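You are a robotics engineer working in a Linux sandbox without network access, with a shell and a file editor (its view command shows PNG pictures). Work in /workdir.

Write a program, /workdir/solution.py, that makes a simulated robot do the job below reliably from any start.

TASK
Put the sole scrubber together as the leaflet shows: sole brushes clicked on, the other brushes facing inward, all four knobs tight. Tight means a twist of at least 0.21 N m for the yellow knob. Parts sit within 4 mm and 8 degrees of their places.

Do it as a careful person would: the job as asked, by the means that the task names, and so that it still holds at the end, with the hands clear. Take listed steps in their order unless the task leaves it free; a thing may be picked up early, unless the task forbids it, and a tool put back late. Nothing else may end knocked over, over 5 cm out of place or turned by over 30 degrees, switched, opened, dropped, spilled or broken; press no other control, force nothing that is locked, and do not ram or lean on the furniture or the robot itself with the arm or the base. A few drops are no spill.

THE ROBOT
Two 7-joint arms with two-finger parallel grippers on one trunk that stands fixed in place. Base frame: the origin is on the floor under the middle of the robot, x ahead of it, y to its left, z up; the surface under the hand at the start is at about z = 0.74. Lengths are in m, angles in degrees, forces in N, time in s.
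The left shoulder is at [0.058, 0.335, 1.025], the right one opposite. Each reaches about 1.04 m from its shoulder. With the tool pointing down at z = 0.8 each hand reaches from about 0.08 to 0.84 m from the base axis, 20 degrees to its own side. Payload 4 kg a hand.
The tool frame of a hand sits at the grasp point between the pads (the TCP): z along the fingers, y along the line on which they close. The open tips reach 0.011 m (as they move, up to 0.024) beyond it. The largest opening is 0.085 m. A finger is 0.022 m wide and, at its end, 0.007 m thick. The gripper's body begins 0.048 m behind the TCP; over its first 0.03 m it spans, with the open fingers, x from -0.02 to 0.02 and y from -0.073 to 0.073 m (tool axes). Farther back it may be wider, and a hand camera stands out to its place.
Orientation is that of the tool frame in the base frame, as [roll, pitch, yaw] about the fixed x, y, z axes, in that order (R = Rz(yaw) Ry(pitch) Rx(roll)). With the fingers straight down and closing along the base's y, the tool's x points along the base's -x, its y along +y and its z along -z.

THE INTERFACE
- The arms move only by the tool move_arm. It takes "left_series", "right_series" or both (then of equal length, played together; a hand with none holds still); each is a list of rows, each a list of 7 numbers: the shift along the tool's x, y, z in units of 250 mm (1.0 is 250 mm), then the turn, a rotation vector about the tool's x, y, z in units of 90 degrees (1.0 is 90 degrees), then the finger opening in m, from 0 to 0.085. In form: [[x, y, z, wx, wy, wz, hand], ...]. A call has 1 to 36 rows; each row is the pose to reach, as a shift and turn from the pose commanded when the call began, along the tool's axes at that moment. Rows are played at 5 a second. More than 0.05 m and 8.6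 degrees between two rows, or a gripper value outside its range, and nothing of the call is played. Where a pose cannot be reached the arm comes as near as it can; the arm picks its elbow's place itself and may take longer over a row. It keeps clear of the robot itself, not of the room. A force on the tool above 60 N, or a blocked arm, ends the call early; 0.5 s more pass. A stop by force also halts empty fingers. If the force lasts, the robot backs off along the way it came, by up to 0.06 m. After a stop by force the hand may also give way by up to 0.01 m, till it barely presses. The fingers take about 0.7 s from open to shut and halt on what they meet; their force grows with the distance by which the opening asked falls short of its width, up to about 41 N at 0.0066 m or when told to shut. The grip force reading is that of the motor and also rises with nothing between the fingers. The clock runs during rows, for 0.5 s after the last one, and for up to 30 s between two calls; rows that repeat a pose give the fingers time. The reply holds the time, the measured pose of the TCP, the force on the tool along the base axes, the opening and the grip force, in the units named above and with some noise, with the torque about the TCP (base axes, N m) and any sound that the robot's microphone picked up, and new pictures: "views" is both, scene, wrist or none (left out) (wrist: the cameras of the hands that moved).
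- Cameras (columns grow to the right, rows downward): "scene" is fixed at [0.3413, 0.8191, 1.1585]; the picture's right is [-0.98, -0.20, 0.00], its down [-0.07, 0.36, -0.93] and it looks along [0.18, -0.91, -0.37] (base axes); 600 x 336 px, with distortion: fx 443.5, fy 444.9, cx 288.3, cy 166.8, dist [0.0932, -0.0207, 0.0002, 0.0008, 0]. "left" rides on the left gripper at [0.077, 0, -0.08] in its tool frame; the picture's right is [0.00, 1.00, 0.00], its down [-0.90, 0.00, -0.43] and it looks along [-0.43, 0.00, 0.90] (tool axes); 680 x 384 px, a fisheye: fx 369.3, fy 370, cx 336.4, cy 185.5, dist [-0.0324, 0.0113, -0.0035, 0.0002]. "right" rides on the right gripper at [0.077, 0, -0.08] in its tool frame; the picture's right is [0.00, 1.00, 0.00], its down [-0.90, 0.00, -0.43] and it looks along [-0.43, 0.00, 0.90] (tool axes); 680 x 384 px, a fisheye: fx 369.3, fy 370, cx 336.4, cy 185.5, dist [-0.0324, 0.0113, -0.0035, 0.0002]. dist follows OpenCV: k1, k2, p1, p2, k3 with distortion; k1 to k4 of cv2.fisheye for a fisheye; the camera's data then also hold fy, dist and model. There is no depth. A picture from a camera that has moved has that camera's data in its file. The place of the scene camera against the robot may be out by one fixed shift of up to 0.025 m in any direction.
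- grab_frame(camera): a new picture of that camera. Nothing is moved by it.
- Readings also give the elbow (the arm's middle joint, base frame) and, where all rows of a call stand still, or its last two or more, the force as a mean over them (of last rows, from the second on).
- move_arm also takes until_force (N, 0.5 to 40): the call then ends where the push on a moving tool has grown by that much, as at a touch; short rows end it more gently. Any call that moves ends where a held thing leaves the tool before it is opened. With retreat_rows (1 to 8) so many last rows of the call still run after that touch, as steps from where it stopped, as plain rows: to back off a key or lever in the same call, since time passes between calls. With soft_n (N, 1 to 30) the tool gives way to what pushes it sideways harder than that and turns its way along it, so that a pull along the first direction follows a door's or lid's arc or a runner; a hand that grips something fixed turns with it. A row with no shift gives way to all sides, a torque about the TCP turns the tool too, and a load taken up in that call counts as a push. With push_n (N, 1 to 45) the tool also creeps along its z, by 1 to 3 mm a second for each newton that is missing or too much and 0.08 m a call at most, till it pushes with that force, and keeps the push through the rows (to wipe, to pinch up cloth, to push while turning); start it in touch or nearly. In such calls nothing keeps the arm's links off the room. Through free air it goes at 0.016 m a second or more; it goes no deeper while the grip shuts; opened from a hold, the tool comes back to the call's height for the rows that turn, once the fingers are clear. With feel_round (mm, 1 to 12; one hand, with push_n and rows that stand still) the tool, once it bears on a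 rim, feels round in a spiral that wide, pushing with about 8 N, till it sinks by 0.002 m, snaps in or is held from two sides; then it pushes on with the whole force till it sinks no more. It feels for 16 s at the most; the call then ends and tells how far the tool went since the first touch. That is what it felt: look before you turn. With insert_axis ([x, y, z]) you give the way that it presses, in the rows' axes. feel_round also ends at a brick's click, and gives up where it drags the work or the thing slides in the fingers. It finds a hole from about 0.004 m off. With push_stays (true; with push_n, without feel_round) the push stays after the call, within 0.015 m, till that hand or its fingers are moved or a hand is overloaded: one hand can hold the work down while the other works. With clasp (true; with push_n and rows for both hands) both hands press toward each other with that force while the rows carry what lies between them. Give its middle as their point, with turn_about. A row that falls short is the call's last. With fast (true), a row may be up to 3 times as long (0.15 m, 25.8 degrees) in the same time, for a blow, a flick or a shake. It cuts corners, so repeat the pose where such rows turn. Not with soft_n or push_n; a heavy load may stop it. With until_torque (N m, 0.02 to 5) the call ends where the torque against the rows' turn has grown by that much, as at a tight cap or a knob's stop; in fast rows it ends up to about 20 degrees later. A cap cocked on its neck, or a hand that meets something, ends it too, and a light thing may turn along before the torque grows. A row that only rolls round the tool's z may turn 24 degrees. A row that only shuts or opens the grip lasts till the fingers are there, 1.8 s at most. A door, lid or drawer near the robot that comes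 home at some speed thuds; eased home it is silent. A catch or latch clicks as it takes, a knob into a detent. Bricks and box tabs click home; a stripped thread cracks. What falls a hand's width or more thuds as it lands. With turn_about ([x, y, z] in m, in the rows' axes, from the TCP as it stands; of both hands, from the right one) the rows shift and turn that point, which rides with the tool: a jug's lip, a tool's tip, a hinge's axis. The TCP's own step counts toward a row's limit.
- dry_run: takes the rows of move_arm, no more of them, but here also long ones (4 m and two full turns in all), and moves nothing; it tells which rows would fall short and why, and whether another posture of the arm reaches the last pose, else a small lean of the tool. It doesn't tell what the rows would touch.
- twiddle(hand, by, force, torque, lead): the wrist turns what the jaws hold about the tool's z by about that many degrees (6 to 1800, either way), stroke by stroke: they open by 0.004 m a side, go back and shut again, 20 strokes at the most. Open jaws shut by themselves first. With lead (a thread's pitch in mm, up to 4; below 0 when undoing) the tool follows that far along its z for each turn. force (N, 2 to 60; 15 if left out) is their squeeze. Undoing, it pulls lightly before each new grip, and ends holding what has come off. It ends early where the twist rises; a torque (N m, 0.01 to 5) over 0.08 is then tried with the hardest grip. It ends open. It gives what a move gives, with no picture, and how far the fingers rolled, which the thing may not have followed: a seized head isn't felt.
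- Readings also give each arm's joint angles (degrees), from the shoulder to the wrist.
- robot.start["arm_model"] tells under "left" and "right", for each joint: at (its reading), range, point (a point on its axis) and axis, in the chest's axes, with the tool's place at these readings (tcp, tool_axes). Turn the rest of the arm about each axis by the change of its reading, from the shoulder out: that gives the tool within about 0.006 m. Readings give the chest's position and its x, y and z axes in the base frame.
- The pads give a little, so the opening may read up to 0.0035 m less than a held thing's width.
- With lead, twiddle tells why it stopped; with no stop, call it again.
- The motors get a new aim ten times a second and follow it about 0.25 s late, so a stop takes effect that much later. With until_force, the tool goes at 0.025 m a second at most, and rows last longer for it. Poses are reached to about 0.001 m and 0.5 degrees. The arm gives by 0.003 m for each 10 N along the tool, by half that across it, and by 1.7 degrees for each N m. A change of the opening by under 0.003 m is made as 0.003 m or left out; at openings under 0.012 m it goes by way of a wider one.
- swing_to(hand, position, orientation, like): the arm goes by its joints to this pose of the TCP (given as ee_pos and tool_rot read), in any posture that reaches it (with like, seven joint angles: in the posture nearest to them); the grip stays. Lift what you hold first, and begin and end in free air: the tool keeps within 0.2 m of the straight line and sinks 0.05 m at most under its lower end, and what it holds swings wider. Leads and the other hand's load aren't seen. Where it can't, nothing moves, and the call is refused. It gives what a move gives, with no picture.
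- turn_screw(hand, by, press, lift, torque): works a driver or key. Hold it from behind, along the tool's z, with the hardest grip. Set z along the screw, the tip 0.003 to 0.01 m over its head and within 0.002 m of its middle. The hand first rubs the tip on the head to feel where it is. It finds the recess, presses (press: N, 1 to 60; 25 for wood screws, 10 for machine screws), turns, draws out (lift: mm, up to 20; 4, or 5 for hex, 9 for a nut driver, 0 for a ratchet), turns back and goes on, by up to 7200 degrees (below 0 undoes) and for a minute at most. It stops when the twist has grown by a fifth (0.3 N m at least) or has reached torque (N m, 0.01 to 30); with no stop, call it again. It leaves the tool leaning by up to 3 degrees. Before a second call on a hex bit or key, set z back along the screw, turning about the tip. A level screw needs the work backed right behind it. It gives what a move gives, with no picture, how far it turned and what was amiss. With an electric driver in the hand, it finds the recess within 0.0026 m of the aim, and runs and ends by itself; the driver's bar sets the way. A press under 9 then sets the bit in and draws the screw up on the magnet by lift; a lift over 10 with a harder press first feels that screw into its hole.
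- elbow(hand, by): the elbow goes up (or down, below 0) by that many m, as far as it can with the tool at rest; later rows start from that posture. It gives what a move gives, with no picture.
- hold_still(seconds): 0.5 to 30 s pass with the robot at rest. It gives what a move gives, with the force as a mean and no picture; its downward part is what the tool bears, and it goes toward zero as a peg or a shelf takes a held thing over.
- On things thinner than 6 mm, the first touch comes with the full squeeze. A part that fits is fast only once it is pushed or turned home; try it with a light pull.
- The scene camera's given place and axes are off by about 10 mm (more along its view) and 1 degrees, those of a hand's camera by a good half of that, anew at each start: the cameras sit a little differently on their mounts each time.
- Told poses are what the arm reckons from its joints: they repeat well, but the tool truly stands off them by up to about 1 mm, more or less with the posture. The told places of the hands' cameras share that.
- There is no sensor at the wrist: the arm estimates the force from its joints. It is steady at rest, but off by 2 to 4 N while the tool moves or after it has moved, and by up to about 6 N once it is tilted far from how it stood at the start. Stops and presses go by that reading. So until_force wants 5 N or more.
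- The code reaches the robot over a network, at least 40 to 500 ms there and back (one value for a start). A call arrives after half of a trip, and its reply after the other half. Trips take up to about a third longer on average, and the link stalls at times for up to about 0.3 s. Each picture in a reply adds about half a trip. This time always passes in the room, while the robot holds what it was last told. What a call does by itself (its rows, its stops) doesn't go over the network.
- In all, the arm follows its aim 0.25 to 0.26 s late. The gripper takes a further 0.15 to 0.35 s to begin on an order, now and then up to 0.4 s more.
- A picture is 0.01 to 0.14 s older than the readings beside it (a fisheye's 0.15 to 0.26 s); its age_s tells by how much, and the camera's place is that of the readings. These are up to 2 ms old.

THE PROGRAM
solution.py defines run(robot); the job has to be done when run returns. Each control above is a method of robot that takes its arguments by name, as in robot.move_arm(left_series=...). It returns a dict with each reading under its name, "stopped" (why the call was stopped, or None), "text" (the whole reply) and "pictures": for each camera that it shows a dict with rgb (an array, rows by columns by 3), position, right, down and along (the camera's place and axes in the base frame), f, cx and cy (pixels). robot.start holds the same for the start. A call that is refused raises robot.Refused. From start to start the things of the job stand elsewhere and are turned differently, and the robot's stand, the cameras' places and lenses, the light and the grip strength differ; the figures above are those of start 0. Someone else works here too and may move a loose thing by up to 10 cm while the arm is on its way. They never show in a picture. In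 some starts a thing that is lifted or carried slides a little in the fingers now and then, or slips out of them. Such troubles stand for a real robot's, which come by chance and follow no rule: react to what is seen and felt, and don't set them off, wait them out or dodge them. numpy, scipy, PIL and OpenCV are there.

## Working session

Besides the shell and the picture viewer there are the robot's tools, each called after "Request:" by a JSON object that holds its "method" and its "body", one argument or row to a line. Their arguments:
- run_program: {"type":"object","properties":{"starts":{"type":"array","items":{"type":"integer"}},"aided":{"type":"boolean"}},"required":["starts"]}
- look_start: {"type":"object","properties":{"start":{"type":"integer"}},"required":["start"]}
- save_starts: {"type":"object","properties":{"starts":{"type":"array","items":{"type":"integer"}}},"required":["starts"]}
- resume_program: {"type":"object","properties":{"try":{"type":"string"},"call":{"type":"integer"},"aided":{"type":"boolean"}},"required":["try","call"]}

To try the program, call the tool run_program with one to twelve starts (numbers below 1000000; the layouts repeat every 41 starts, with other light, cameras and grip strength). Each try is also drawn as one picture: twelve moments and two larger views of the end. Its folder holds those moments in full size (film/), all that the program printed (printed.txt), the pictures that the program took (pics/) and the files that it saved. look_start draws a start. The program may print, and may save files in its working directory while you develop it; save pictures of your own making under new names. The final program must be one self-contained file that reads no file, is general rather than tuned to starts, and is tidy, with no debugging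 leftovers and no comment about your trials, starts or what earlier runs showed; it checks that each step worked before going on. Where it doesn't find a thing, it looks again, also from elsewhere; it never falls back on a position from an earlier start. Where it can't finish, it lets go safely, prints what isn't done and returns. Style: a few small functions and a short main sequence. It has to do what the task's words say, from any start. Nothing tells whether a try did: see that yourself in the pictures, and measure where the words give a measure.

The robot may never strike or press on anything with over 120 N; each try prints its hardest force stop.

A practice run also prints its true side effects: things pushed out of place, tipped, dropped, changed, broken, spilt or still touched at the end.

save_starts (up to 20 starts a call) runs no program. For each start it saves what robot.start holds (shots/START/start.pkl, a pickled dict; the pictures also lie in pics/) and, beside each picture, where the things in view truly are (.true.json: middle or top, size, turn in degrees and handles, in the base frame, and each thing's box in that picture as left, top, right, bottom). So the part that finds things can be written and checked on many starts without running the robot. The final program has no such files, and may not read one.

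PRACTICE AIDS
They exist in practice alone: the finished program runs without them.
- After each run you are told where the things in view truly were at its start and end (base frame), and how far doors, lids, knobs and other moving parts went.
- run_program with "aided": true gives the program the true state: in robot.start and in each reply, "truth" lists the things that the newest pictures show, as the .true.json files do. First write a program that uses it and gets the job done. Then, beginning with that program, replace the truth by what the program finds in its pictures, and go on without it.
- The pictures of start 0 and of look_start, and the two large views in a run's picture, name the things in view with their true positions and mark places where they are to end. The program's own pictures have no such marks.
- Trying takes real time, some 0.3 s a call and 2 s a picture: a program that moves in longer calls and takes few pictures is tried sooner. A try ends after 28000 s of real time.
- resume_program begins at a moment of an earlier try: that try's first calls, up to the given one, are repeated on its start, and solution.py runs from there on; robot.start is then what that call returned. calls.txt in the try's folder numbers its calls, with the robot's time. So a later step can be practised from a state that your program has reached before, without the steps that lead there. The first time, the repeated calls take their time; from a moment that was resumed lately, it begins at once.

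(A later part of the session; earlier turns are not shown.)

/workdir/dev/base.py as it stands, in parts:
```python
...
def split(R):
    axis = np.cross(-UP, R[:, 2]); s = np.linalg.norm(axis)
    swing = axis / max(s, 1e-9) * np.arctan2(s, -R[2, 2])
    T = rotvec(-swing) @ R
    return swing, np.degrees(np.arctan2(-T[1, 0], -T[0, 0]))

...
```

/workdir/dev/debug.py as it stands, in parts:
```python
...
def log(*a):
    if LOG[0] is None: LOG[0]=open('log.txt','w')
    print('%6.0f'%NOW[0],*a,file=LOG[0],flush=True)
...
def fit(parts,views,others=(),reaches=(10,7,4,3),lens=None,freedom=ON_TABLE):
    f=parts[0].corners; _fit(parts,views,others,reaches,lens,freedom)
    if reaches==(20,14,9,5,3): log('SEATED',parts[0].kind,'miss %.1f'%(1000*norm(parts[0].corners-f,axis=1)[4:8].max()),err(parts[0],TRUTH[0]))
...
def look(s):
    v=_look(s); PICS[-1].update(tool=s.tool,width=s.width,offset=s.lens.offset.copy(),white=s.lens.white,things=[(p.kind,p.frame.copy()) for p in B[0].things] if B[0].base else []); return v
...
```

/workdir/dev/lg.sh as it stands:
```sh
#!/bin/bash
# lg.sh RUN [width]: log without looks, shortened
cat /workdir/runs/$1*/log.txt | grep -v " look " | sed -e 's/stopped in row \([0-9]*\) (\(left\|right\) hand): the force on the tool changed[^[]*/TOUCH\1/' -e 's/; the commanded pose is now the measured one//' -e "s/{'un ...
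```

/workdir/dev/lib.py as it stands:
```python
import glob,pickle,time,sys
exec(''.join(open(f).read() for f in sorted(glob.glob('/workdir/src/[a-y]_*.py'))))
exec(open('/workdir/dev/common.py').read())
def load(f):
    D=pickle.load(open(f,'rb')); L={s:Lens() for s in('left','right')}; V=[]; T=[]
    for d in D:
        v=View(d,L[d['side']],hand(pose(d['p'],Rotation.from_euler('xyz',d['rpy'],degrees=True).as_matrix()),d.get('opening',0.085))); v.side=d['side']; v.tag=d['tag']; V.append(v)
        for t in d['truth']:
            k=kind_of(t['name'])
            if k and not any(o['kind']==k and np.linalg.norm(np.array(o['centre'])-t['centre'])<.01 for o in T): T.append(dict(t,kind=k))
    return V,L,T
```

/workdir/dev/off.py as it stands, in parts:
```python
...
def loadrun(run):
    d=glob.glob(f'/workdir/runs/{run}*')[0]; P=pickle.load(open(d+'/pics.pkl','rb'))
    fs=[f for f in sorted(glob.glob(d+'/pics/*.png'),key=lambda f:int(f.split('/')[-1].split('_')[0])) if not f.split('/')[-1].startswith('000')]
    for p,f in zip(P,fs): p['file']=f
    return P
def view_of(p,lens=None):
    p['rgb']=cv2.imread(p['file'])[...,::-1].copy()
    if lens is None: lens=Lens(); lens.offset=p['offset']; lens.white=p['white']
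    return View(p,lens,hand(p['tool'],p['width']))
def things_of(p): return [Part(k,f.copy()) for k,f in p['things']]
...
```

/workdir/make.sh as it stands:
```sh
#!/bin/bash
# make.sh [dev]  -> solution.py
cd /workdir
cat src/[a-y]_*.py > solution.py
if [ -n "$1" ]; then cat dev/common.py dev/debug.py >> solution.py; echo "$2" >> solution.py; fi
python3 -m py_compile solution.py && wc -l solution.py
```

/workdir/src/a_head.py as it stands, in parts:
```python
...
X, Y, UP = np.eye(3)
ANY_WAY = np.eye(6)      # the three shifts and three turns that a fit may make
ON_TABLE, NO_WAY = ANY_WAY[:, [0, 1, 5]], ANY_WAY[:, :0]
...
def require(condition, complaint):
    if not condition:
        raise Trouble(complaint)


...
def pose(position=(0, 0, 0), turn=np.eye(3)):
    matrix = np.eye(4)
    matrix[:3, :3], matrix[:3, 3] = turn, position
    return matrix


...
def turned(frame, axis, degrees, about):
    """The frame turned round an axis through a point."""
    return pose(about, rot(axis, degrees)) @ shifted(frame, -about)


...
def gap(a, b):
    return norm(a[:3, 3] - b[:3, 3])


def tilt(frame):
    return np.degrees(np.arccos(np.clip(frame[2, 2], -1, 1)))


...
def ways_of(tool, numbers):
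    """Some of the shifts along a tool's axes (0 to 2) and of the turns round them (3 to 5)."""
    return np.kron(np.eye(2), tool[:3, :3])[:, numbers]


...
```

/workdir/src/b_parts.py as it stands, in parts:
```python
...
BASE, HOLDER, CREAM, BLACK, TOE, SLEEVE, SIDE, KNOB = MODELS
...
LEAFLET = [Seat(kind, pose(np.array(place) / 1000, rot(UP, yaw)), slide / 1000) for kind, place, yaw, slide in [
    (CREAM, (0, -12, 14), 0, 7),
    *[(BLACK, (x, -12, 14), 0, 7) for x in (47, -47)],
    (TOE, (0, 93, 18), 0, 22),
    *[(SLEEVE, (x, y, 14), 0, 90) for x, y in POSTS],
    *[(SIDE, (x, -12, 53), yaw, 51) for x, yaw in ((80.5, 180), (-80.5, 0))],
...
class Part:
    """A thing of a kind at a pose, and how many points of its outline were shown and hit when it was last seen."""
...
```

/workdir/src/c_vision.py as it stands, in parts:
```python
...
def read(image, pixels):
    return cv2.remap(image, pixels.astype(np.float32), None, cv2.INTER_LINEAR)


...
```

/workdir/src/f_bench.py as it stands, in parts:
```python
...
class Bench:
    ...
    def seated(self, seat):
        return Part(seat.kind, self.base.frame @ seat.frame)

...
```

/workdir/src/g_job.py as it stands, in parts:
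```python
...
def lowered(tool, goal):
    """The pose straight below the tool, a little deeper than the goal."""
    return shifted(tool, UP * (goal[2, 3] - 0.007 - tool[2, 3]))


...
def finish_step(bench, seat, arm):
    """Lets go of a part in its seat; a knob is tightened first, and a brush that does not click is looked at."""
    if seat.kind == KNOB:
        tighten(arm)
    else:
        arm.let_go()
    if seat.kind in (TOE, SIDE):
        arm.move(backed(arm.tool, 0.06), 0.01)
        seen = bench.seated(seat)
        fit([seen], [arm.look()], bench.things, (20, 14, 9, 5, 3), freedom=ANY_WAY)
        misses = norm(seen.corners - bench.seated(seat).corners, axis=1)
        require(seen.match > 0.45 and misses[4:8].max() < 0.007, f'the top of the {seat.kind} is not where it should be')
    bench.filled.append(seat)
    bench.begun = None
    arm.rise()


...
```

```bash
cd /workdir && cat > dev/w.sh <<'E'
#!/bin/bash
# w.sh RUN from to [width]
/workdir/dev/lg.sh $1 ${4:-150} | awk -v a=$2 -v b=$3 '$1 ~ /^[0-9]+$/ && $1>=a && $1<=b'
E
chmod +x dev/w.sh; dev/w.sh 035_start18 1066 1092; echo ...; dev/w.sh 035_start18 1194 1254; echo; dev/w.sh 035_start23 104 133
```

```text
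 1066 #405 r [0.5442, -0.1842, 0.9538] [180, 0, -57] w 0.0292 F [0, 0, -1] 
 1066 STATE 405 fill
 1066 fill_next_seat
 1066 relocate sleeve base
 1066 pick sleeve
 1069 #406 l [0.3604, 0.5002, 1.1002] [180, 0, 30] w 0.0336 F [0, 0, 2] 
 1074 #407 swing r [0.3598, -0.5, 1.1001] [-180, 0, -30] w 0.0292 F [1, 2, -2] 
 1080 #408 swing l [0.3854, -0.1765, 0.9528] [-180, -50, 18] w 0.0336 F [2, -2, 3] 
 1080 CHECK sleeve moved 2.1 1.6,-0.4,0.0 y0 t0 m1.00/32 
 1082 #410 l [0.3865, -0.1749, 0.8801] [180, -50, 18] w 0.0336 F [3, -3, 1] 
 1084 #411 l [0.3869, -0.1754, 0.8005] [-180, -50, 18] w 0.0336 F [4, -2, 1] 
 1084 CHECK sleeve moved 1.2 2.5,-0.1,0.0 y0 t0 m0.94/32 
 1085 #413 l [0.399, -0.1718, 0.7914] [180, -50, 19] w 0.0336 F [4, -3, 0] 
 1088 #414 l uf6 [0.4281, -0.1634, 0.7646] [180, -50, 19] w 0.0336 F [3, -2, 2] 
 1090 #415 l [0.428, -0.1636, 0.7649] [-180, -50, 19] w 0.0208 F [4, -2, 2] 
 1092 #416 l [0.4276, -0.163, 0.882] [-180, -50, 19] w 0.0072 F [3, -2, 1] stopped in row 6 (left hand): the held thing left the tool 
 1092 TROUBLE the sleeve slipped out of the fingers
 1092 free_hands
...
 1194 #454 swing r [0.6395, -0.1, 0.97] [-180, -25, 0] w 0.0852 F [-2, 0, -2] 
 1194 STOCK 
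 1194 STATE 455 stocked
 1194 STATE 455 fill
 1194 fill_next_seat
 1194 relocate sleeve base
 1194 pick sleeve
 1226 #456 r [0.6397, -0.1001, 0.9701] [-180, -25, 0] w 0.0344 F [-2, 0, -2] 
 1232 #457 swing r [0.4327, -0.1425, 0.9529] [180, -50, -72] w 0.0344 F [-1, 0, 0] 
 1232 CHECK sleeve moved 0.3 -1.8,-1.5,0.0 y0 t0 m1.00/32 
 1234 #459 r [0.4315, -0.1431, 0.8802] [-180, -50, -72] w 0.0344 F [-2, 1, 2] 
 1236 #460 r [0.4316, -0.1423, 0.8009] [-180, -50, -71] w 0.0344 F [-2, 2, 0] 
 1236 CHECK sleeve moved 0.9 -2.3,-1.9,0.0 y0 t0 m1.00/32 
 1238 #462 r [0.4349, -0.1552, 0.7903] [180, -50, -72] w 0.0344 F [-3, 1, 0] 
 1240 #463 r uf6 [0.4447, -0.1831, 0.7653] [180, -50, -72] w 0.0344 F [-4, 0, 1] 
 1242 #464 r [0.4449, -0.1831, 0.7657] [180, -50, -72] w 0.0208 F [-4, 0, 2] 
 1244 #465 r [0.444, -0.1824, 0.8828] [180, -50, -72] w 0.0208 F [-2, 0, 0] 
 1245 #466 r [0.4439, -0.1831, 0.9555] [180, -50, -72] w 0.0208 F [-1, 1, 0] 
 1245 put_down right base
 1245 show right
 1254 #467 swing r [0.4427, -0.0804, 0.9537] [180, 1, 51] w 0.0072 F [-2, 1, -1] stopped (right hand): the held thing left the tool ['heard: thud']
 1254 TROUBLE the sleeve slipped out of the fingers
 1254 free_hands
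 1254 STATE 467 stock
 1254 take_stock

 104 #23 swing r [0.5861, -0.0311, 0.9758] [180, 20, -90] w 0.0851 F [-1, 2, 0] 
 104 STOCK 
 104 STATE 24 stocked
 104 relocate knob base
 104 pick knob
 113 #25 r [0.5861, -0.0315, 0.9759] [180, 20, -90] w 0.0413 F [0, 2, 2] 
 121 #26 swing r [0.5142, 0.0177, 0.9518] [-180, 0, 85] w 0.0413 F [1, 0, 0] 
 121 CHECK knob moved 0.7 0.3,-0.5,0.0 y-0 t0 m1.00/50 
 124 #28 r [0.5136, 0.0164, 0.8789] [180, 0, 85] w 0.0413 F [1, 1, 1] 
 125 #29 r [0.5151, 0.0164, 0.8225] [-180, 0, 85] w 0.0413 F [0, 0, 1] 
 125 CHECK knob moved 0.1 0.3,-0.5,0.0 y0 t0 m1.00/50 
 127 #31 r [0.5138, 0.0164, 0.8069] [-180, 0, 85] w 0.0413 F [1, 0, 1] 
 130 #32 r uf6 [0.5147, 0.0168, 0.7671] [-180, 0, 85] w 0.0413 F [0, 0, 2] 
 131 #33 r [0.5147, 0.0169, 0.7673] [180, 0, 85] w 0.0192 F [0, 0, 2] 
 133 #34 r [0.5147, 0.0168, 0.7673] [180, 0, 85] w 0.0413 F [0, 0, 2] 
 133 TROUBLE the fingers did not close on the knob as they should
 133 free_hands
```

```bash
cd /workdir && grep -A22 "^ *[0-9]* STOCK" runs/035_start19/log.txt | grep -v "^ *[0-9]* *#" | awk '/STOCK/{print} /sleeve \[|ODD|side brush \[/{print}' | sed -n 8,40p | cut -c1-120; dev/w.sh 035_start19 560 810 | grep -v "CHECK\|INHAND" | head -60
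```

```text
   395 STOCK 
        side brush [ 0.594 -0.392  0.76 ] 0.8,-0.2,0.0 y0 t-1 m0.90/1268 
        side brush [ 0.6   -0.253  0.76 ] 0.8,-0.6,0.0 y-0 t-1 m0.90/1549 
        sleeve [0.541 0.137 0.759] 0.6,-0.1,0.5 y0 t0 m1.00/136 
        sleeve [0.551 0.197 0.759] -0.4,0.4,0.5 y0 t0 m1.00/113 
        sleeve [ 0.478 -0.231  0.759] 0.2,-0.5,0.5 y0 t0 m0.97/71
   395 CHOSE sleeve [ 0.478 -0.231  0.759] right p0 right p0 cost 1.9
   552 STOCK 
        side brush [ 0.594 -0.392  0.76 ] 0.7,-0.2,0.0 y0 t-1 m0.90/1258 
        side brush [ 0.6   -0.253  0.76 ] 0.7,-0.6,0.0 y-0 t-1 m0.90/1550 
        sleeve [0.541 0.137 0.759] 0.7,-0.2,0.5 y0 t0 m1.00/136 
        sleeve [0.551 0.197 0.759] -0.3,0.4,0.5 y0 t0 m1.00/114 
        sleeve [ 0.529 -0.2    0.75 ] -1.0,-0.7,0.0 y0 t0 m0.96/289 
        ODD spacer sleeve [0.53, -0.199, 0.75] yaw 127.0 tilt 90
   552 CHOSE sleeve [0.551 0.197 0.759] left p0 left p0 cost 1.9
   932 STOCK 
        side brush [ 0.594 -0.392  0.76 ] 0.8,-0.1,0.0 y0 t-1 m0.91/1263 
        side brush [ 0.6   -0.253  0.76 ] 0.7,-0.6,0.0 y-0 t-1 m0.90/1551 
        sleeve [0.488 0.002 0.759] -0.1,-0.5,0.5 y0 t0 m1.00/120 
        sleeve [ 0.529 -0.2    0.75 ] -1.1,-0.6,0.0 y0 t0 m0.96/291 
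        ODD spacer sleeve [0.53, -0.199, 0.75] yaw 127.0 tilt 90
  1178 STOCK 
        side brush [ 0.594 -0.392  0.76 ] 0.9,-0.2,0.0 y0 t-1 m0.89/1269 
        side brush [ 0.6   -0.253  0.76 ] 0.8,-0.6,0.0 y-0 t-1 m0.86/1546 
        sleeve [0.487 0.004 0.75 ] -1.0,0.0,0.0 y0 t0 m0.95/320 
        ODD spacer sleeve [0.488, 0.004, 0.75] yaw 0.0 tilt 90
  1446 STOCK 
        side brush [ 0.6   -0.295  0.76 ] 0.7,-0.8,0.0 y0 t-1 m0.89/1369 
        side brush [ 0.645 -0.228  0.765] 0.5,-0.4,0.0 y-1 t0 m0.48/1396 
        ODD blue side brush [0.644, -0.228, 0.765] yaw 79.0 tilt 90 
        ODD spacer sleeve [0.689, 0.028, 0.773] yaw 74.0 tilt 180
  1446 CHOSE side brush [ 0.6   -0.295  0.76 ] right p0 right p0 cost 1.8
  1598 STOCK 
 584 #217 l [0.3601, 0.5002, 1.0999] [180, 0, 30] w 0.0304 F [1, 1, 3] 
 588 #218 swing r [0.3595, -0.4997, 1.1005] [-180, 0, -30] w 0.0851 F [0, 0, -1] 
 591 #219 swing l [0.5504, 0.1968, 0.9529] [-180, 0, 0] w 0.0304 F [0, 0, 2] 
 593 #221 l [0.5497, 0.1978, 0.8802] [-180, 0, 0] w 0.0304 F [0, 0, 2] 
 594 #222 l [0.5514, 0.1972, 0.8403] [180, 0, 0] w 0.0304 F [1, 1, 2] 
 596 #224 l [0.55, 0.1971, 0.8244] [-180, 0, 0] w 0.0304 F [0, 2, 2] 
 599 #225 l uf6 [0.5503, 0.1977, 0.7852] [-180, 0, 0] w 0.0304 F [0, 0, 3] 
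 601 #226 l [0.5505, 0.1977, 0.7856] [-180, 0, 0] w 0.0205 F [0, 0, 3] 
 603 #227 l [0.5505, 0.1976, 0.902] [-180, 0, 0] w 0.0205 F [2, 1, 0] 
 604 #228 l [0.5503, 0.1977, 0.9757] [-180, 0, 0] w 0.0205 F [-1, 1, 1] 
 604 mount sleeve
 609 #229 swing l [0.585, 0.0229, 0.9755] [180, 0, -88] w 0.0205 F [2, 2, 1] 
 612 #231 l [0.585, 0.0231, 0.9032] [-180, 0, -88] w 0.0205 F [0, -1, 3] 
 613 #232 l [0.5851, 0.023, 0.9032] [180, 0, -88] w 0.0205 F [0, -1, 3] 
 615 #234 l [0.5842, 0.0244, 0.8997] [-180, 0, -88] w 0.0205 F [0, 0, 3] 
 615 slide_on left
 619 #235 l uf6 [0.5847, 0.0237, 0.8838] [-180, 0, -88] w 0.02 F [0, -3, 4] 
 625 #236 l uf6 [0.5845, 0.0233, 0.7994] [-180, 0, -88] w 0.02 F [-1, -2, 1] TOUCH24
 625 SLID sleeve True [-0.4 -0.1 -0.2] turn 0.3
 625 finish_step sleeve left
 627 #237 l [0.5845, 0.0233, 0.7993] [-180, 0, -88] w 0.0293 F [0, 0, 0] 
 628 #238 l [0.5845, 0.0234, 0.8811] [-180, 0, -88] w 0.0293 F [1, 1, -1] 
 630 #239 l [0.5849, 0.0233, 0.9528] [-180, 0, -88] w 0.0293 F [-1, 1, 1] 
 630 STATE 239 fill
 630 fill_next_seat
 630 CHOSE sleeve [0.541 0.137 0.759] right p0 right p0 cost 2.2
 630 pick sleeve
 632 #240 r [0.36, -0.5004, 1.1003] [-180, 0, -30] w 0.0299 F [0, 0, 0] 
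 636 #241 swing l [0.3599, 0.5, 1.1004] [180, 0, 30] w 0.0293 F [0, 0, 2] 
 643 #242 swing r [0.5406, 0.1376, 0.9537] [-180, 0, -60] w 0.0299 F [1, -2, 1] 
 645 #244 r [0.5401, 0.1348, 0.8794] [-180, 0, -60] w 0.0299 F [0, -2, 1] 
 646 #245 r [0.5411, 0.1351, 0.8397] [180, 0, -60] w 0.0299 F [0, -2, -2] 
 648 #247 r [0.5412, 0.1351, 0.8252] [-180, 0, -60] w 0.0299 F [1, -3, 2] 
 651 #248 r uf6 [0.5406, 0.135, 0.7852] [180, 0, -60] w 0.0299 F [0, -1, -1] 
 653 #249 r [0.5407, 0.135, 0.7854] [180, 0, -60] w 0.0209 F [0, -1, -1] 
 655 #250 r [0.5414, 0.1352, 0.9025] [180, 0, -60] w 0.0209 F [1, -4, -2] 
 657 #251 r [0.5407, 0.1344, 0.9749] [180, 0, -60] w 0.0209 F [1, 0, 1] 
 657 mount sleeve
 661 #252 swing r [0.5926, -0.1658, 0.9761] [-180, 0, -28] w 0.0209 F [-1, -3, -1] 
 663 #254 r [0.5939, -0.1665, 0.9014] [180, 0, -28] w 0.0209 F [0, -2, -1] 
 664 #255 r [0.5941, -0.1664, 0.9038] [180, 0, -28] w 0.0209 F [-1, -2, -1] 
 666 #257 r [0.5936, -0.1673, 0.8991] [180, 0, -28] w 0.0209 F [1, -1, 1] 
 666 slide_on right
 670 #258 r uf6 [0.594, -0.167, 0.8838] [180, 0, -28] w 0.0209 F [1, -2, 0] 
 674 #259 r uf6 [0.5935, -0.1668, 0.8387] [180, 0, -28] w 0.0209 F [0, -1, 1] TOUCH14
 692 #260 r {'push_n': 8, 'feel_round': 4} [0.5943, -0.1653, 0.8385] [179, 0, -29] w 0.0209 F [-10, -10, 12] ['the right tool went since the first tou
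 692 SLID sleeve False [ 0.6 1.4 39.1] turn 1.2
 694 #261 r [0.5969, -0.1621, 0.8982] [180, 0, -28] w 0.0209 F [2, -1, 1] 
 695 #262 r [0.5944, -0.1651, 0.9032] [179, 0, -28] w 0.0209 F [1, -2, 0] 
 695 show right
 697 #263 r [0.5943, -0.1649, 0.9759] [179, 0, -28] w 0.0209 F [-1, -2, 0] 
 698 #264 swing r [0.5933, -0.1662, 0.9757] [-180, 0, -28] w 0.0209 F [0, -1, 0] 
 700 #266 r [0.5939, -0.1675, 0.9018] [180, 0, -28] w 0.0209 F [1, -2, 1] 
 702 #267 r [0.594, -0.1664, 0.9036] [180, 0, -28] w 0.0209 F [0, -1, 1] 
 704 #269 r [0.5939, -0.1664, 0.8992] [180, 0, -28] w 0.0209 F [1, -1, 2] 
 704 slide_on right
 708 #270 r uf6 [0.5941, -0.1663, 0.8835] [180, 0, -28] w 0.0209 F [2, -2, 0] 
 712 #271 r uf6 [0.5941, -0.1669, 0.8387] [180, 0, -28] w 0.0209 F [-1, -1, 1] TOUCH14
 729 #272 r {'push_n': 8, 'feel_round': 4} [0.5934, -0.1658, 0.8381] [-180, 0, -28] w 0.0209 F [3, -3, 5] ['the right tool went since the first touch:
 729 SLID sleeve False [-0.5 0.9 38.7] turn 0.8
```

```bash
cd /workdir && dev/w.sh 035_start19 1446 1492 | tail -16; dev/w.sh 035_start19 1686 1790 | grep -v "^ *[0-9]* #.* \[0.36"| head -50; dev/w.sh 035_start23 1085 1104
```

```text
 1446 STATE 526 fill
 1446 fill_next_seat
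 1446 CHOSE side brush [ 0.6 -0.295 0.76 ] right p0 right p0 cost 1.8
 1446 pick side brush
 1478 #527 r [0.6396, -0.1002, 0.9703] [180, -25, 0] w 0.0601 F [2, -3, 2] 
 1480 #528 swing r [0.5975, -0.2958, 0.9485] [-180, 0, -18] w 0.0601 F [0, -2, 2] 
 1480 CHECK side brush moved 0.7 0.9,-1.4,0.0 y1 t-1 m0.93/230 
 1483 #530 r [0.5981, -0.2955, 0.8749] [180, 0, -18] w 0.0601 F [-2, -5, 1] 
 1484 #531 r [0.5979, -0.2969, 0.8282] [180, 0, -18] w 0.0601 F [0, -2, 2] 
 1484 CHECK side brush moved 0.3 0.7,-1.7,0.0 y1 t-1 m0.90/230 
 1486 #533 r [0.5979, -0.2958, 0.8121] [-180, 0, -17] w 0.0601 F [2, -4, 2] 
 1489 #534 r uf6 [0.5975, -0.2967, 0.7728] [180, 0, -17] w 0.0601 F [-1, -2, 2] 
 1491 #535 r [0.5975, -0.2968, 0.773] [180, 0, -17] w 0.0499 F [-1, -2, 2] 
 1492 #536 r [0.5976, -0.2968, 0.8801] [180, 0, -17] w 0.0381 F [0, -3, -1] stopped in row 5 (right hand): the held thing left the tool 
 1492 TROUBLE the side brush slipped out of the fingers
 1492 free_hands
 1686 #598 r [0.638, 0.0109, 0.9488] [-180, 0, 1] w 0.0592 F [-2, -3, 1] 
 1686 STATE 598 fill
 1686 fill_next_seat
 1686 CHOSE side brush [ 0.645 -0.228 0.765] right p0 left p30 cost 5.3
 1686 pick side brush
 1688 #599 r [0.638, 0.0109, 0.9488] [-180, 0, 1] w 0.0539 F [-2, -3, 1] 
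 1690 #600 swing r [0.6916, -0.2382, 0.9502] [-180, 0, -11] w 0.0539 F [1, -1, 1] 
 1690 CHECK side brush moved 0.0 0.6,-0.4,0.0 y-0 t0 m0.31/198 AGAINST
 1692 #602 r [0.6915, -0.2375, 0.8769] [180, 0, -11] w 0.0539 F [0, -1, 0] 
 1694 #603 r [0.692, -0.2377, 0.8227] [180, 0, -11] w 0.0539 F [0, -2, 2] 
 1694 CHECK side brush moved 0.0 0.6,-0.4,0.0 y-0 t0 m0.29/156 AGAINST
 1696 #605 r [0.6917, -0.2371, 0.808] [180, 0, -11] w 0.0539 F [-1, -3, 1] 
 1699 #606 r uf6 [0.6917, -0.2374, 0.7682] [180, 0, -11] w 0.0539 F [0, -2, 1] 
 1701 #607 r [0.6918, -0.2376, 0.7685] [180, 0, -11] w 0.04 F [0, -2, 1] 
 1703 #608 r [0.6917, -0.238, 0.8854] [180, 0, -11] w 0.04 F [-1, -2, 1] 
 1704 #609 r [0.6921, -0.2382, 0.9582] [180, 0, -11] w 0.04 F [-2, -2, 0] 
 1704 hand_over right
 1704 show right
 1706 #610 swing r [0.5802, -0.0301, 0.9905] [-158, 0, 0] w 0.04 F [2, -2, -3] 
 1710 #611 swing l [0.5319, 0.1075, 1.1203] [135, 0, 0] w 0.0851 F [1, 2, 2] 
 1710 CHECK side brush moved 1.7 -0.0,-0.5,-0.8 y0 t0 m0.68/155 
 1710 INHAND before 1.2,-0.9,0.4 y0 t0 m0.29/156 
 1714 #613 swing l [0.3596, 0.5003, 1.1005] [-180, 0, 30] w 0.0851 F [1, -1, 1] 
 1721 #614 swing r [0.5122, -0.0076, 0.9729] [148, 39, -153] w 0.04 F [1, -3, -1] 
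 1723 #615 l [0.3598, 0.5003, 1.1002] [-180, 0, 30] w 0.0605 F [1, 0, 2] 
 1726 #616 swing l [0.5187, 0.2211, 1.1028] [135, -20, 0] w 0.0605 F [-1, 1, 1] 
 1728 #617 l [0.5242, 0.1063, 1.0936] [135, -20, 0] w 0.0605 F [-1, 3, 2] 
 1728 CHECK side brush moved 1.2 0.6,-0.3,-1.1 y0 t-0 m0.86/190 
 1731 #619 l [0.5384, 0.0683, 1.0546] [135, -20, 0] w 0.0605 F [-3, 2, 1] 
 1731 CHECK side brush moved 0.2 0.4,-0.5,-1.0 y0 t-0 m0.79/194 
 1733 #621 l [0.5398, 0.0572, 1.0457] [135, -20, 0] w 0.0605 F [-3, 2, -1] 
 1736 #622 l uf6 [0.551, 0.0297, 1.0191] [135, -20, 0] w 0.0605 F [-2, 0, 0] 
 1737 #623 l [0.5509, 0.0298, 1.0195] [135, -20, 0] w 0.0499 F [-2, 0, 1] 
 1739 #624 r [0.5126, -0.0073, 0.9732] [149, 39, -153] w 0.0543 F [-1, -4, -1] 
 1742 #625 r [0.5003, -0.0431, 1.0059] [149, 39, -153] w 0.0543 F [1, -1, -1] 
 1744 #626 r [0.4888, -0.1789, 1.0389] [149, 39, -153] w 0.0543 F [1, -1, -1] 
 1744 mount side brush
 1750 REFUSED swing_to it found no way there; nothing moved
 1755 #629 swing l [0.5201, 0.2003, 1.0602] [-180, 0, 0] w 0.0499 F [0, 1, 1] 
 1763 #630 swing l [0.6259, -0.1506, 0.9658] [-180, 30, -177] w 0.0499 F [0, 3, 0] 
 1763 CHECK base moved 3.0 -0.8,-1.2,0.0 y-0 t0 m0.94/33 
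 1765 #632 l [0.6239, -0.1514, 0.8931] [180, 30, -178] w 0.0499 F [-3, 3, -1] 
 1766 #633 l [0.6229, -0.1514, 0.8937] [180, 30, -178] w 0.0499 F [-2, 3, -1] 
 1766 CHECK side brush moved 0.5 -0.0,-0.2,-1.0 y-0 t0 m0.72/138 
 1766 INHAND before -0.4,-0.2,-1.2 y-0 t0 m0.79/194 
 1766 CHECK base moved 0.9 -1.6,-0.7,0.0 y-1 t0 m0.95/38 
 1768 #635 l [0.6222, -0.1507, 0.8907] [-180, 30, -178] w 0.0499 F [-2, 3, -1] 
 1768 slide_on left
 1772 #636 l uf6 [0.6223, -0.1509, 0.8739] [-180, 30, -178] w 0.0499 F [-1, 3, 1] 
 1774 #637 l uf6 [0.6225, -0.1509, 0.8677] [-180, 30, -178] w 0.0499 F [-2, 3, 1] TOUCH4
 1085 #417 r [0.5634, -0.2079, 0.9568] [180, 40, -121] w 0.0211 F [0, 4, 0] 
 1085 put_down right base
 1085 show right
 1092 #418 swing r [0.4685, 0.0339, 0.9569] [180, -50, -60] w 0.0211 F [2, -1, 0] 
 1093 #419 r [0.4689, 0.0338, 0.885] [-180, -50, -60] w 0.0211 F [1, -2, 1] 
 1095 #420 r [0.4691, 0.035, 0.8073] [180, -50, -60] w 0.0211 F [2, -2, -1] 
 1098 #421 r uf6 [0.4693, 0.0348, 0.7796] [-180, -50, -60] w 0.0208 F [1, -1, 1] TOUCH10
 1099 #422 r [0.4694, 0.0348, 0.7796] [-180, -50, -60] w 0.0328 F [1, -1, 0] 
 1101 #423 r [0.4575, 0.0547, 0.7991] [-180, -50, -60] w 0.0328 F [2, -2, 0] 
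 1103 #424 r [0.4574, 0.0544, 0.8801] [-180, -50, -60] w 0.0328 F [0, -2, 0] 
 1104 #425 r [0.4575, 0.0539, 0.9533] [-180, -50, -60] w 0.0328 F [2, -2, 0] 
 1104 TROUBLE the sleeve did not come down as it should
 1104 free_hands
 1104 STATE 425 stock
 1104 take_stock
```

```bash
cd /workdir && cat > dev/t20.py <<'E'
exec(open('/workdir/dev/off.py').read())
import re
ims=[]
for d in sorted(sum([glob.glob(f'runs/{a}*') for a in sys.argv[1:]],[])):
    L=open(d+'/log.txt').read().split('\n'); P=None
    for i,l in enumerate(L):
        if 'SEATED' in l or ('look' in l and i>2 and 'finish_step toe' in L[i-3] and 'SEATED' not in L[i+1]):
            P=P or loadrun(d[5:]); k=int(re.search(r'pic(\d+)',L[i-1] if 'SEATED' in l else l)[1]); p=P[k]; v=view_of(p); T=things_of(p); kind=SIDE if 'side' in l else TOE
            seat=min((T[0].frame@s.frame for s in LEAFLET if s.kind==kind),key=lambda f:gap(f,p['tool']))
            tr=[t for t in p['truth'] if kind in t['name']]; tr=min(tr,key=lambda t:norm(t['centre']-seat[:3,3]))
            o=[]
            for name,fr in (('any',ANY_WAY),('flat',ON_TABLE)):
                s=Part(kind,seat.copy()); fit([s],[v],T,(20,14,9,5,3),freedom=fr); m=(s.corners-Part(kind,seat).corners)[4:8]*1000
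                o.append('%s %.1f/%.1f m%.2f'%(name,norm(m,axis=1).max(),norm(m[:,:2],axis=1).max(),s.match))
            print(d[5:],kind[:4],k,'pitch %.0f'%(180-tilt(p['tool'])),'true tilt',tr['tilt'],*o)
E
python3 dev/t20.py 035 031
```

```text
031_start15 toe  33 pitch 20 true tilt 0 any 5.8/1.5 m0.89 flat 0.7/0.7 m0.87
031_start4 toe  53 pitch 42 true tilt 0 any 4.3/1.2 m0.77 flat 3.4/3.4 m0.74
031_start6 toe  45 pitch 20 true tilt 0 any 4.0/0.7 m0.90 flat 1.4/1.4 m0.72
035_start17 toe  60 pitch 9 true tilt 4 any 7.9/7.8 m0.50 flat 7.9/7.9 m0.56
035_start17 toe  104 pitch 21 true tilt 0 any 10.7/7.0 m0.83 flat 3.3/3.3 m0.72
035_start17 toe  132 pitch 1 true tilt 4 any 9.7/8.5 m0.86 flat 8.1/8.1 m0.48
035_start17 toe  179 pitch 22 true tilt 0 any 10.5/7.5 m0.83 flat 2.9/2.9 m0.76
035_start18 toe  50 pitch 19 true tilt 0 any 8.7/5.1 m0.87 flat 2.6/2.6 m0.81
035_start18 toe  72 pitch 2 true tilt 2 any 6.3/4.8 m0.87 flat 4.5/4.5 m0.81
035_start19 toe  25 pitch 26 true tilt 0 any 1.6/0.3 m0.94 flat 0.6/0.6 m0.73
035_start19 side 160 pitch 0 true tilt 0 any 4.9/3.5 m0.86 flat 2.9/2.9 m0.81
035_start19 side 168 pitch 28 true tilt 2 any 4.1/2.3 m0.90 flat 2.3/2.3 m0.79
035_start23 toe  55 pitch 20 true tilt 0 any 4.1/1.5 m0.93 flat 1.2/1.2 m0.67
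035_start23 side 148 pitch 1 true tilt 179 any 2.4/2.4 m0.82 flat 2.3/2.3 m0.82
035_start23 side 156 pitch 1 true tilt 0 any 2.9/2.0 m0.89 flat 1.6/1.6 m0.78
```

```bash
cd /workdir && python3 dev/pic.py 035_start17 60 104 132 59 -r; dev/w.sh 035_start17 470 578 | grep -v "^ *[0-9]* #.* \[0.36" | tail -42 | cut -c1-130
```

```text
 516 CHECK base moved 0.4 3.1,0.4,0.0 y-0 t0 m0.89/169 
 518 #204 r [0.6701, -0.0857, 0.9446] [180, -9, 86] w 0.0318 F [-1, -1, -2] 
 519 #205 r [0.6701, -0.0858, 0.8819] [180, -9, 86] w 0.0318 F [0, 0, -3] 
 519 CHECK toe brush moved 1.4 0.4,0.6,-2.2 y-0 t0 m0.76/94 
 519 INHAND before 0.3,-0.8,-2.4 y-0 t0 m0.84/128 
 519 CHECK base moved 0.2 3.0,0.2,0.0 y-0 t0 m0.87/85 
 521 #207 r [0.6701, -0.0861, 0.878] [-180, -9, 86] w 0.0318 F [0, 0, -2] 
 521 slide_on right
 525 #208 r uf6 [0.6703, -0.0861, 0.8652] [-180, -9, 86] w 0.0318 F [-1, 0, 0] TOUCH18
 533 #209 r {'push_n': 8, 'feel_round': 4} [0.6667, -0.0879, 0.843] [179, -9, 86] w 0.0318 F [-1, 0, 0] stopped in row 4 (right ha
 534 #210 r uf6 [0.6669, -0.0878, 0.843] [179, -9, 86] w 0.0318 F [-2, -1, 6] 
 534 SLID toe brush False [-2.9 -2. -2.8] turn 0.8
 536 #211 r [0.6668, -0.088, 0.8772] [179, -9, 86] w 0.0318 F [-1, 0, -1] 
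 537 #212 r [0.6668, -0.0879, 0.8816] [179, -9, 86] w 0.0318 F [0, 1, -1] 
 537 show right
 538 #213 r [0.667, -0.0877, 0.9462] [179, -9, 86] w 0.0318 F [0, 1, -2] 
 540 #214 r [0.6666, -0.0878, 1.0174] [179, -9, 86] w 0.0318 F [0, -1, 0] 
 545 #215 swing r [0.5798, -0.0299, 1.0231] [-158, 0, 0] w 0.0318 F [0, 0, -2] 
 548 #216 swing l [0.5732, 0.1124, 1.1128] [135, 0, 0] w 0.0374 F [2, 2, 0] 
 548 CHECK toe brush moved 0.7 0.1,1.5,-0.5 y-0 t-0 m0.64/129 
 548 INHAND before -0.2,1.7,-1.1 y-1 t-0 m0.84/128 
 552 #218 swing l [0.3594, 0.5006, 1.1002] [180, 0, 30] w 0.0374 F [0, 0, 1] 
 556 #219 swing r [0.6695, -0.0857, 1.0179] [-180, -9, 86] w 0.0318 F [0, 0, -2] 
 556 CHECK base moved 0.1 2.9,0.2,0.0 y-0 t0 m0.92/170 
 558 #221 r [0.6703, -0.0868, 0.9444] [-180, -9, 86] w 0.0318 F [0, 0, -1] 
 560 #222 r [0.6698, -0.0861, 0.8822] [-180, -9, 86] w 0.0318 F [0, 0, 0] 
 560 CHECK toe brush moved 1.5 -0.1,0.4,-2.9 y-0 t0 m0.74/94 
 560 INHAND before -0.2,-1.0,-3.1 y-0 t0 m0.84/128 
 560 CHECK base moved 0.1 2.8,0.1,0.0 y-0 t0 m0.88/83 
 562 #224 r [0.6697, -0.086, 0.8781] [-180, -9, 86] w 0.0318 F [0, -1, -1] 
 562 slide_on right
 566 #225 r uf6 [0.6692, -0.0854, 0.8643] [180, -9, 86] w 0.0318 F [-2, -1, 3] 
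 567 #226 r uf6 [0.6687, -0.0857, 0.8639] [-180, -9, 86] w 0.0318 F [-3, 0, 0] TOUCH3
 572 #227 r {'push_n': 8, 'feel_round': 4} [0.6674, -0.0863, 0.8434] [180, -9, 86] w 0.0318 F [-1, -1, 0] stopped in row 4 (right 
 573 #228 r uf6 [0.6674, -0.0867, 0.8432] [180, -9, 86] w 0.0318 F [-1, -1, 0] TOUCH3
 573 SLID toe brush True [-2.2 -0.7 -2.6] turn 0.5
 573 finish_step toe brush right
 575 #229 r [0.6674, -0.0866, 0.8432] [180, -9, 86] w 0.0413 F [-1, 0, 0] 
 577 #230 r [0.6666, -0.0959, 0.9026] [180, -9, 86] w 0.0413 F [-1, 0, -1] 
 577 SEATED toe brush miss 7.9 -3.4,-1.2,-1.2 y-2 t0 m0.50/96
 577 TROUBLE the top of the toe brush is not where it should be
 577 free_hands
```

View /workdir/dev/a.png

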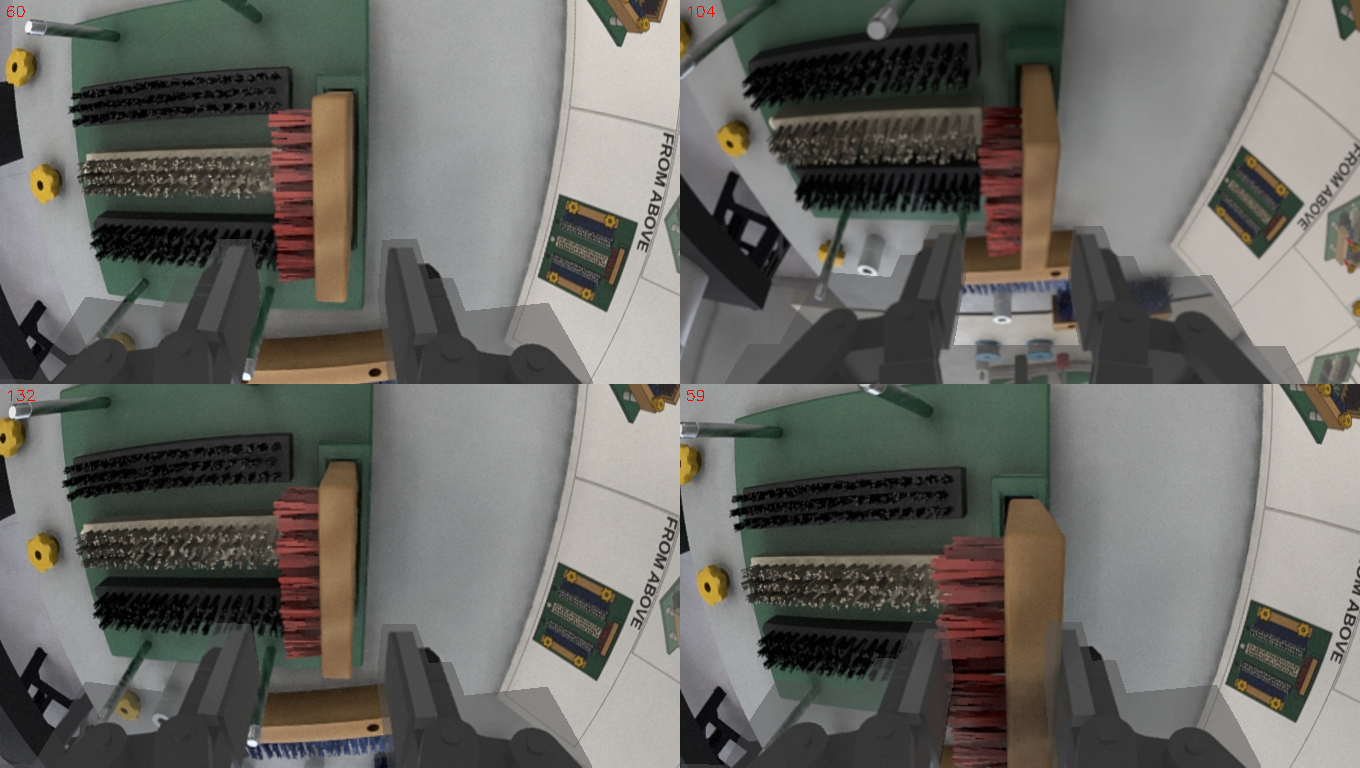

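```bash
cd /workdir && python3 - <<'E'
s=open('dev/t20.py').read()
i=s.index("            for name,fr in")
s=s[:i]+'''            wrong=[pose((0,.019,0)),pose((0,-.019,0))] if kind==TOE else [turned(np.eye(4),UP,a,np.array([-.014,y,0])) for a,y in ((8.5,.052),(-8.5,.052),(8.5,-.052),(-8.5,-.052))]
            for w in [np.eye(4)]+wrong:
                f=seat@w; s=Part(kind,f.copy()); fit([s],[v],T,(20,14,9,5,3),freedom=ways_of(f,[0,1,3,5])); m=(s.corners-Part(kind,f).corners)*1000
                o.append('%.1f m%.2f |'%(norm(m[:8],axis=1).max(),s.match))
            print(d[5:],kind[:4],k,'p%.0f'%(180-tilt(p['tool'])),'t',tr['tilt'],*o)
'''
open('dev/t20.py','w').write(s)
E
python3 dev/t20.py 035 031
```

```text
031_start15 toe  33 p20 t 0 1.3 m0.88 | 0.0 m0.00 | 1.7 m0.01 |
031_start4 toe  53 p42 t 0 3.4 m0.73 | 2.9 m0.03 | 15.5 m0.02 |
031_start6 toe  45 p20 t 0 3.7 m0.92 | 20.6 m0.38 | 0.0 m0.00 |
035_start17 toe  60 p9 t 4 8.1 m0.50 | 0.0 m0.00 | 12.8 m0.49 |
035_start17 toe  104 p21 t 0 3.6 m0.75 | 0.0 m0.00 | 0.0 m0.00 |
035_start17 toe  132 p1 t 4 7.9 m0.82 | 0.0 m0.00 | 20.0 m0.55 |
035_start17 toe  179 p22 t 0 3.3 m0.77 | 0.0 m0.00 | 19.4 m0.01 |
035_start18 toe  50 p19 t 0 2.6 m0.85 | 0.0 m0.00 | 0.5 m0.01 |
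035_start18 toe  72 p2 t 2 4.7 m0.87 | 0.0 m0.00 | 17.9 m0.66 |
035_start19 toe  25 p26 t 0 2.8 m0.92 | 20.5 m0.64 | 0.0 m0.00 |
035_start19 side 160 p0 t 0 3.0 m0.80 | 19.2 m0.81 | 18.9 m0.80 | 21.8 m0.78 | 15.6 m0.80 |
035_start19 side 168 p28 t 2 2.5 m0.79 | 17.2 m0.80 | 20.7 m0.81 | 20.1 m0.78 | 17.1 m0.74 |
035_start23 toe  55 p20 t 0 4.9 m0.94 | 33.0 m0.08 | 4.5 m0.01 |
035_start23 side 148 p1 t 179 2.3 m0.82 | 17.0 m0.84 | 20.5 m0.83 | 20.9 m0.83 | 16.6 m0.82 |
035_start23 side 156 p1 t 0 2.1 m0.80 | 17.8 m0.82 | 19.9 m0.81 | 19.5 m0.80 | 18.1 m0.81 |
```

```bash
cd /workdir && dev/w.sh 035_start23 500 575 | grep -v "^ *[0-9]* #.* \[0.36" | cut -c1-120 | grep -v "^ *[0-9]* #[0-9]* [lr] \["; dev/w.sh 035_start17 725 760 | cut -c1-120
```

```text
 501 CHECK toe brush moved 0.3 1.5,0.2,-1.2 y-1 t0 m0.72/124 
 506 #191 l uf6 [0.5979, 0.2545, 0.7976] [134, -21, -47] w 0.0424 F [0, -1, 2] 
 511 put_down left base
 511 show left
 516 #195 swing l [0.5801, 0.0297, 1.0313] [158, 0, 0] w 0.032 F [-2, -1, 0] 
 520 #196 swing r [0.594, -0.1258, 1.1217] [-135, 0, 0] w 0.032 F [-3, 3, 0] 
 520 CHECK toe brush moved 1.1 0.9,0.6,-1.2 y-0 t0 m0.77/105 
 520 INHAND before 0.1,0.5,-1.5 y-0 t0 m0.72/124 
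 525 #198 swing r [0.3595, -0.5003, 1.1004] [-180, 0, -30] w 0.032 F [0, 2, 1] 
 529 #199 swing l [0.5969, -0.2221, 1.0098] [180, -30, -90] w 0.032 F [-2, -2, 0] 
 536 #202 l uf6 [0.5973, -0.2228, 0.8196] [180, -30, -90] w 0.032 F [-2, 0, 2] TOUCH14
 542 CHOSE toe brush [ 0.597 -0.26 0.786] right p20 right p20 cost 2.9
 542 pick toe brush
 548 #208 swing l [0.3598, 0.5, 1.1006] [-180, 0, 30] w 0.044 F [-1, -1, 0] 
 555 #209 swing r [0.5976, -0.2367, 0.9547] [180, -20, -90] w 0.0419 F [0, -2, 2] 
 555 CHECK toe brush moved 1.5 1.7,-1.3,4.0 y-0 t0 m0.90/148 
 558 CHECK toe brush moved 0.4 1.6,-0.9,4.0 y-0 t0 m0.84/148 
 563 #215 r uf6 [0.5979, -0.256, 0.8236] [-180, -20, -90] w 0.0419 F [1, 0, 2] 
 568 mount toe brush
 568 show right
 574 #219 swing r [0.5801, -0.0301, 1.0218] [-158, 0, 0] w 0.032 F [-1, 1, -1] 
 725 #278 r uf6 [0.6625, -0.0835, 0.8368] [175, 0, 86] w 0.0423 F [0, -1, 0] 
 726 #279 r [0.6621, -0.0835, 0.8367] [175, 0, 86] w 0.0318 F [-1, -1, -1] 
 728 #280 r [0.6625, -0.0833, 0.9341] [175, 0, 86] w 0.0318 F [-1, 0, -1] 
 730 #281 r [0.6616, -0.0831, 1.0074] [175, 0, 86] w 0.0318 F [-2, -1, -2] 
 730 put_down right base
 730 show right
 734 #282 swing r [0.5802, -0.0301, 1.0085] [-158, 0, 0] w 0.0318 F [1, -1, -2] 
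 738 #283 swing l [0.5798, 0.1092, 1.1077] [135, 0, 0] w 0.0851 F [1, 2, 1] 
 738 CHECK toe brush moved 5.0 0.6,1.7,-1.7 y0 t-1 m0.62/129 
 738 INHAND before 3.1,0.2,2.1 y0 t-1 m0.74/121 TAKEN
 742 #285 swing l [0.3593, 0.5007, 1.1005] [-180, 0, 30] w 0.0851 F [2, 0, 2] 
 745 #286 swing r [0.498, 0.0798, 1.0122] [-180, 0, 0] w 0.0318 F [0, -1, -1] 
 746 #287 r [0.4984, 0.0802, 0.939] [180, -1, 0] w 0.0318 F [0, 0, -1] 
 748 #288 r [0.4984, 0.0796, 0.8656] [-180, 0, 0] w 0.0318 F [0, -1, -1] 
 752 #289 r uf6 [0.4988, 0.0809, 0.8191] [-180, 0, 0] w 0.0318 F [-1, 0, -1] TOUCH15
 753 #290 r [0.4988, 0.081, 0.819] [-180, 0, 0] w 0.0441 F [-1, 0, -1] 
 754 #291 r [0.4981, 0.0806, 0.8496] [-180, 0, 0] w 0.0441 F [-1, 0, 0] 
 756 #292 r [0.4987, 0.0809, 0.8782] [-180, 0, 0] w 0.0441 F [0, -1, 0] 
 757 #293 r [0.4983, 0.0808, 0.9519] [-180, 0, 0] w 0.0441 F [-1, 0, 0] 
 757 CHOSE toe brush [0.496 0.08 0.786] right p0 right p0 cost 1.5
 757 pick toe brush
 758 #294 swing r [0.496, 0.08, 0.9518] [-180, 0, 0] w 0.0441 F [-2, -1, 0] 
 758 CHECK toe brush moved 0.0 -3.0,-23.0,16.0 y1 t-42 m0.26/145 AGAINST
 758 TROUBLE the toe brush is not where it was
 758 free_hands
 758 STATE 295 stock
 758 take_stock
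 760 #296 r [0.496, 0.08, 0.9517] [180, 0, 0] w 0.0851 F [-1, 0, 0] 
```

```bash
cd /workdir && python3 - <<'E'
def sub(f,a,b):
    s=open(f).read(); assert s.count(a)==1,(f,a); open(f,'w').write(s.replace(a,b))
sub('src/g_job.py','''        fit([seen], [arm.look()], bench.things, (20, 14, 9, 5, 3), freedom=ANY_WAY)
        misses = norm(seen.corners - bench.seated(seat).corners, axis=1)
        require(seen.match > 0.45 and misses[4:8].max() < 0.007, f'the top of the {seat.kind} is not where it should be')
''','''        fit([seen], [arm.look()], bench.things, (20, 14, 9, 5, 3), freedom=ways_of(seen.frame, [0, 1, 3, 5]))
        miss = norm(seen.corners - bench.seated(seat).corners, axis=1).max()
        require(seen.match > 0.3 and miss < 0.011, f'the {seat.kind} is not where it should be')
''')
sub('src/g_job.py',"goal[2, 3] - 0.007 - tool[2, 3]","goal[2, 3] - 0.01 - tool[2, 3]")
E
./make.sh dev "QUICK[0]=True; ATTEMPTS=6"
```

```text
1587 solution.py
```

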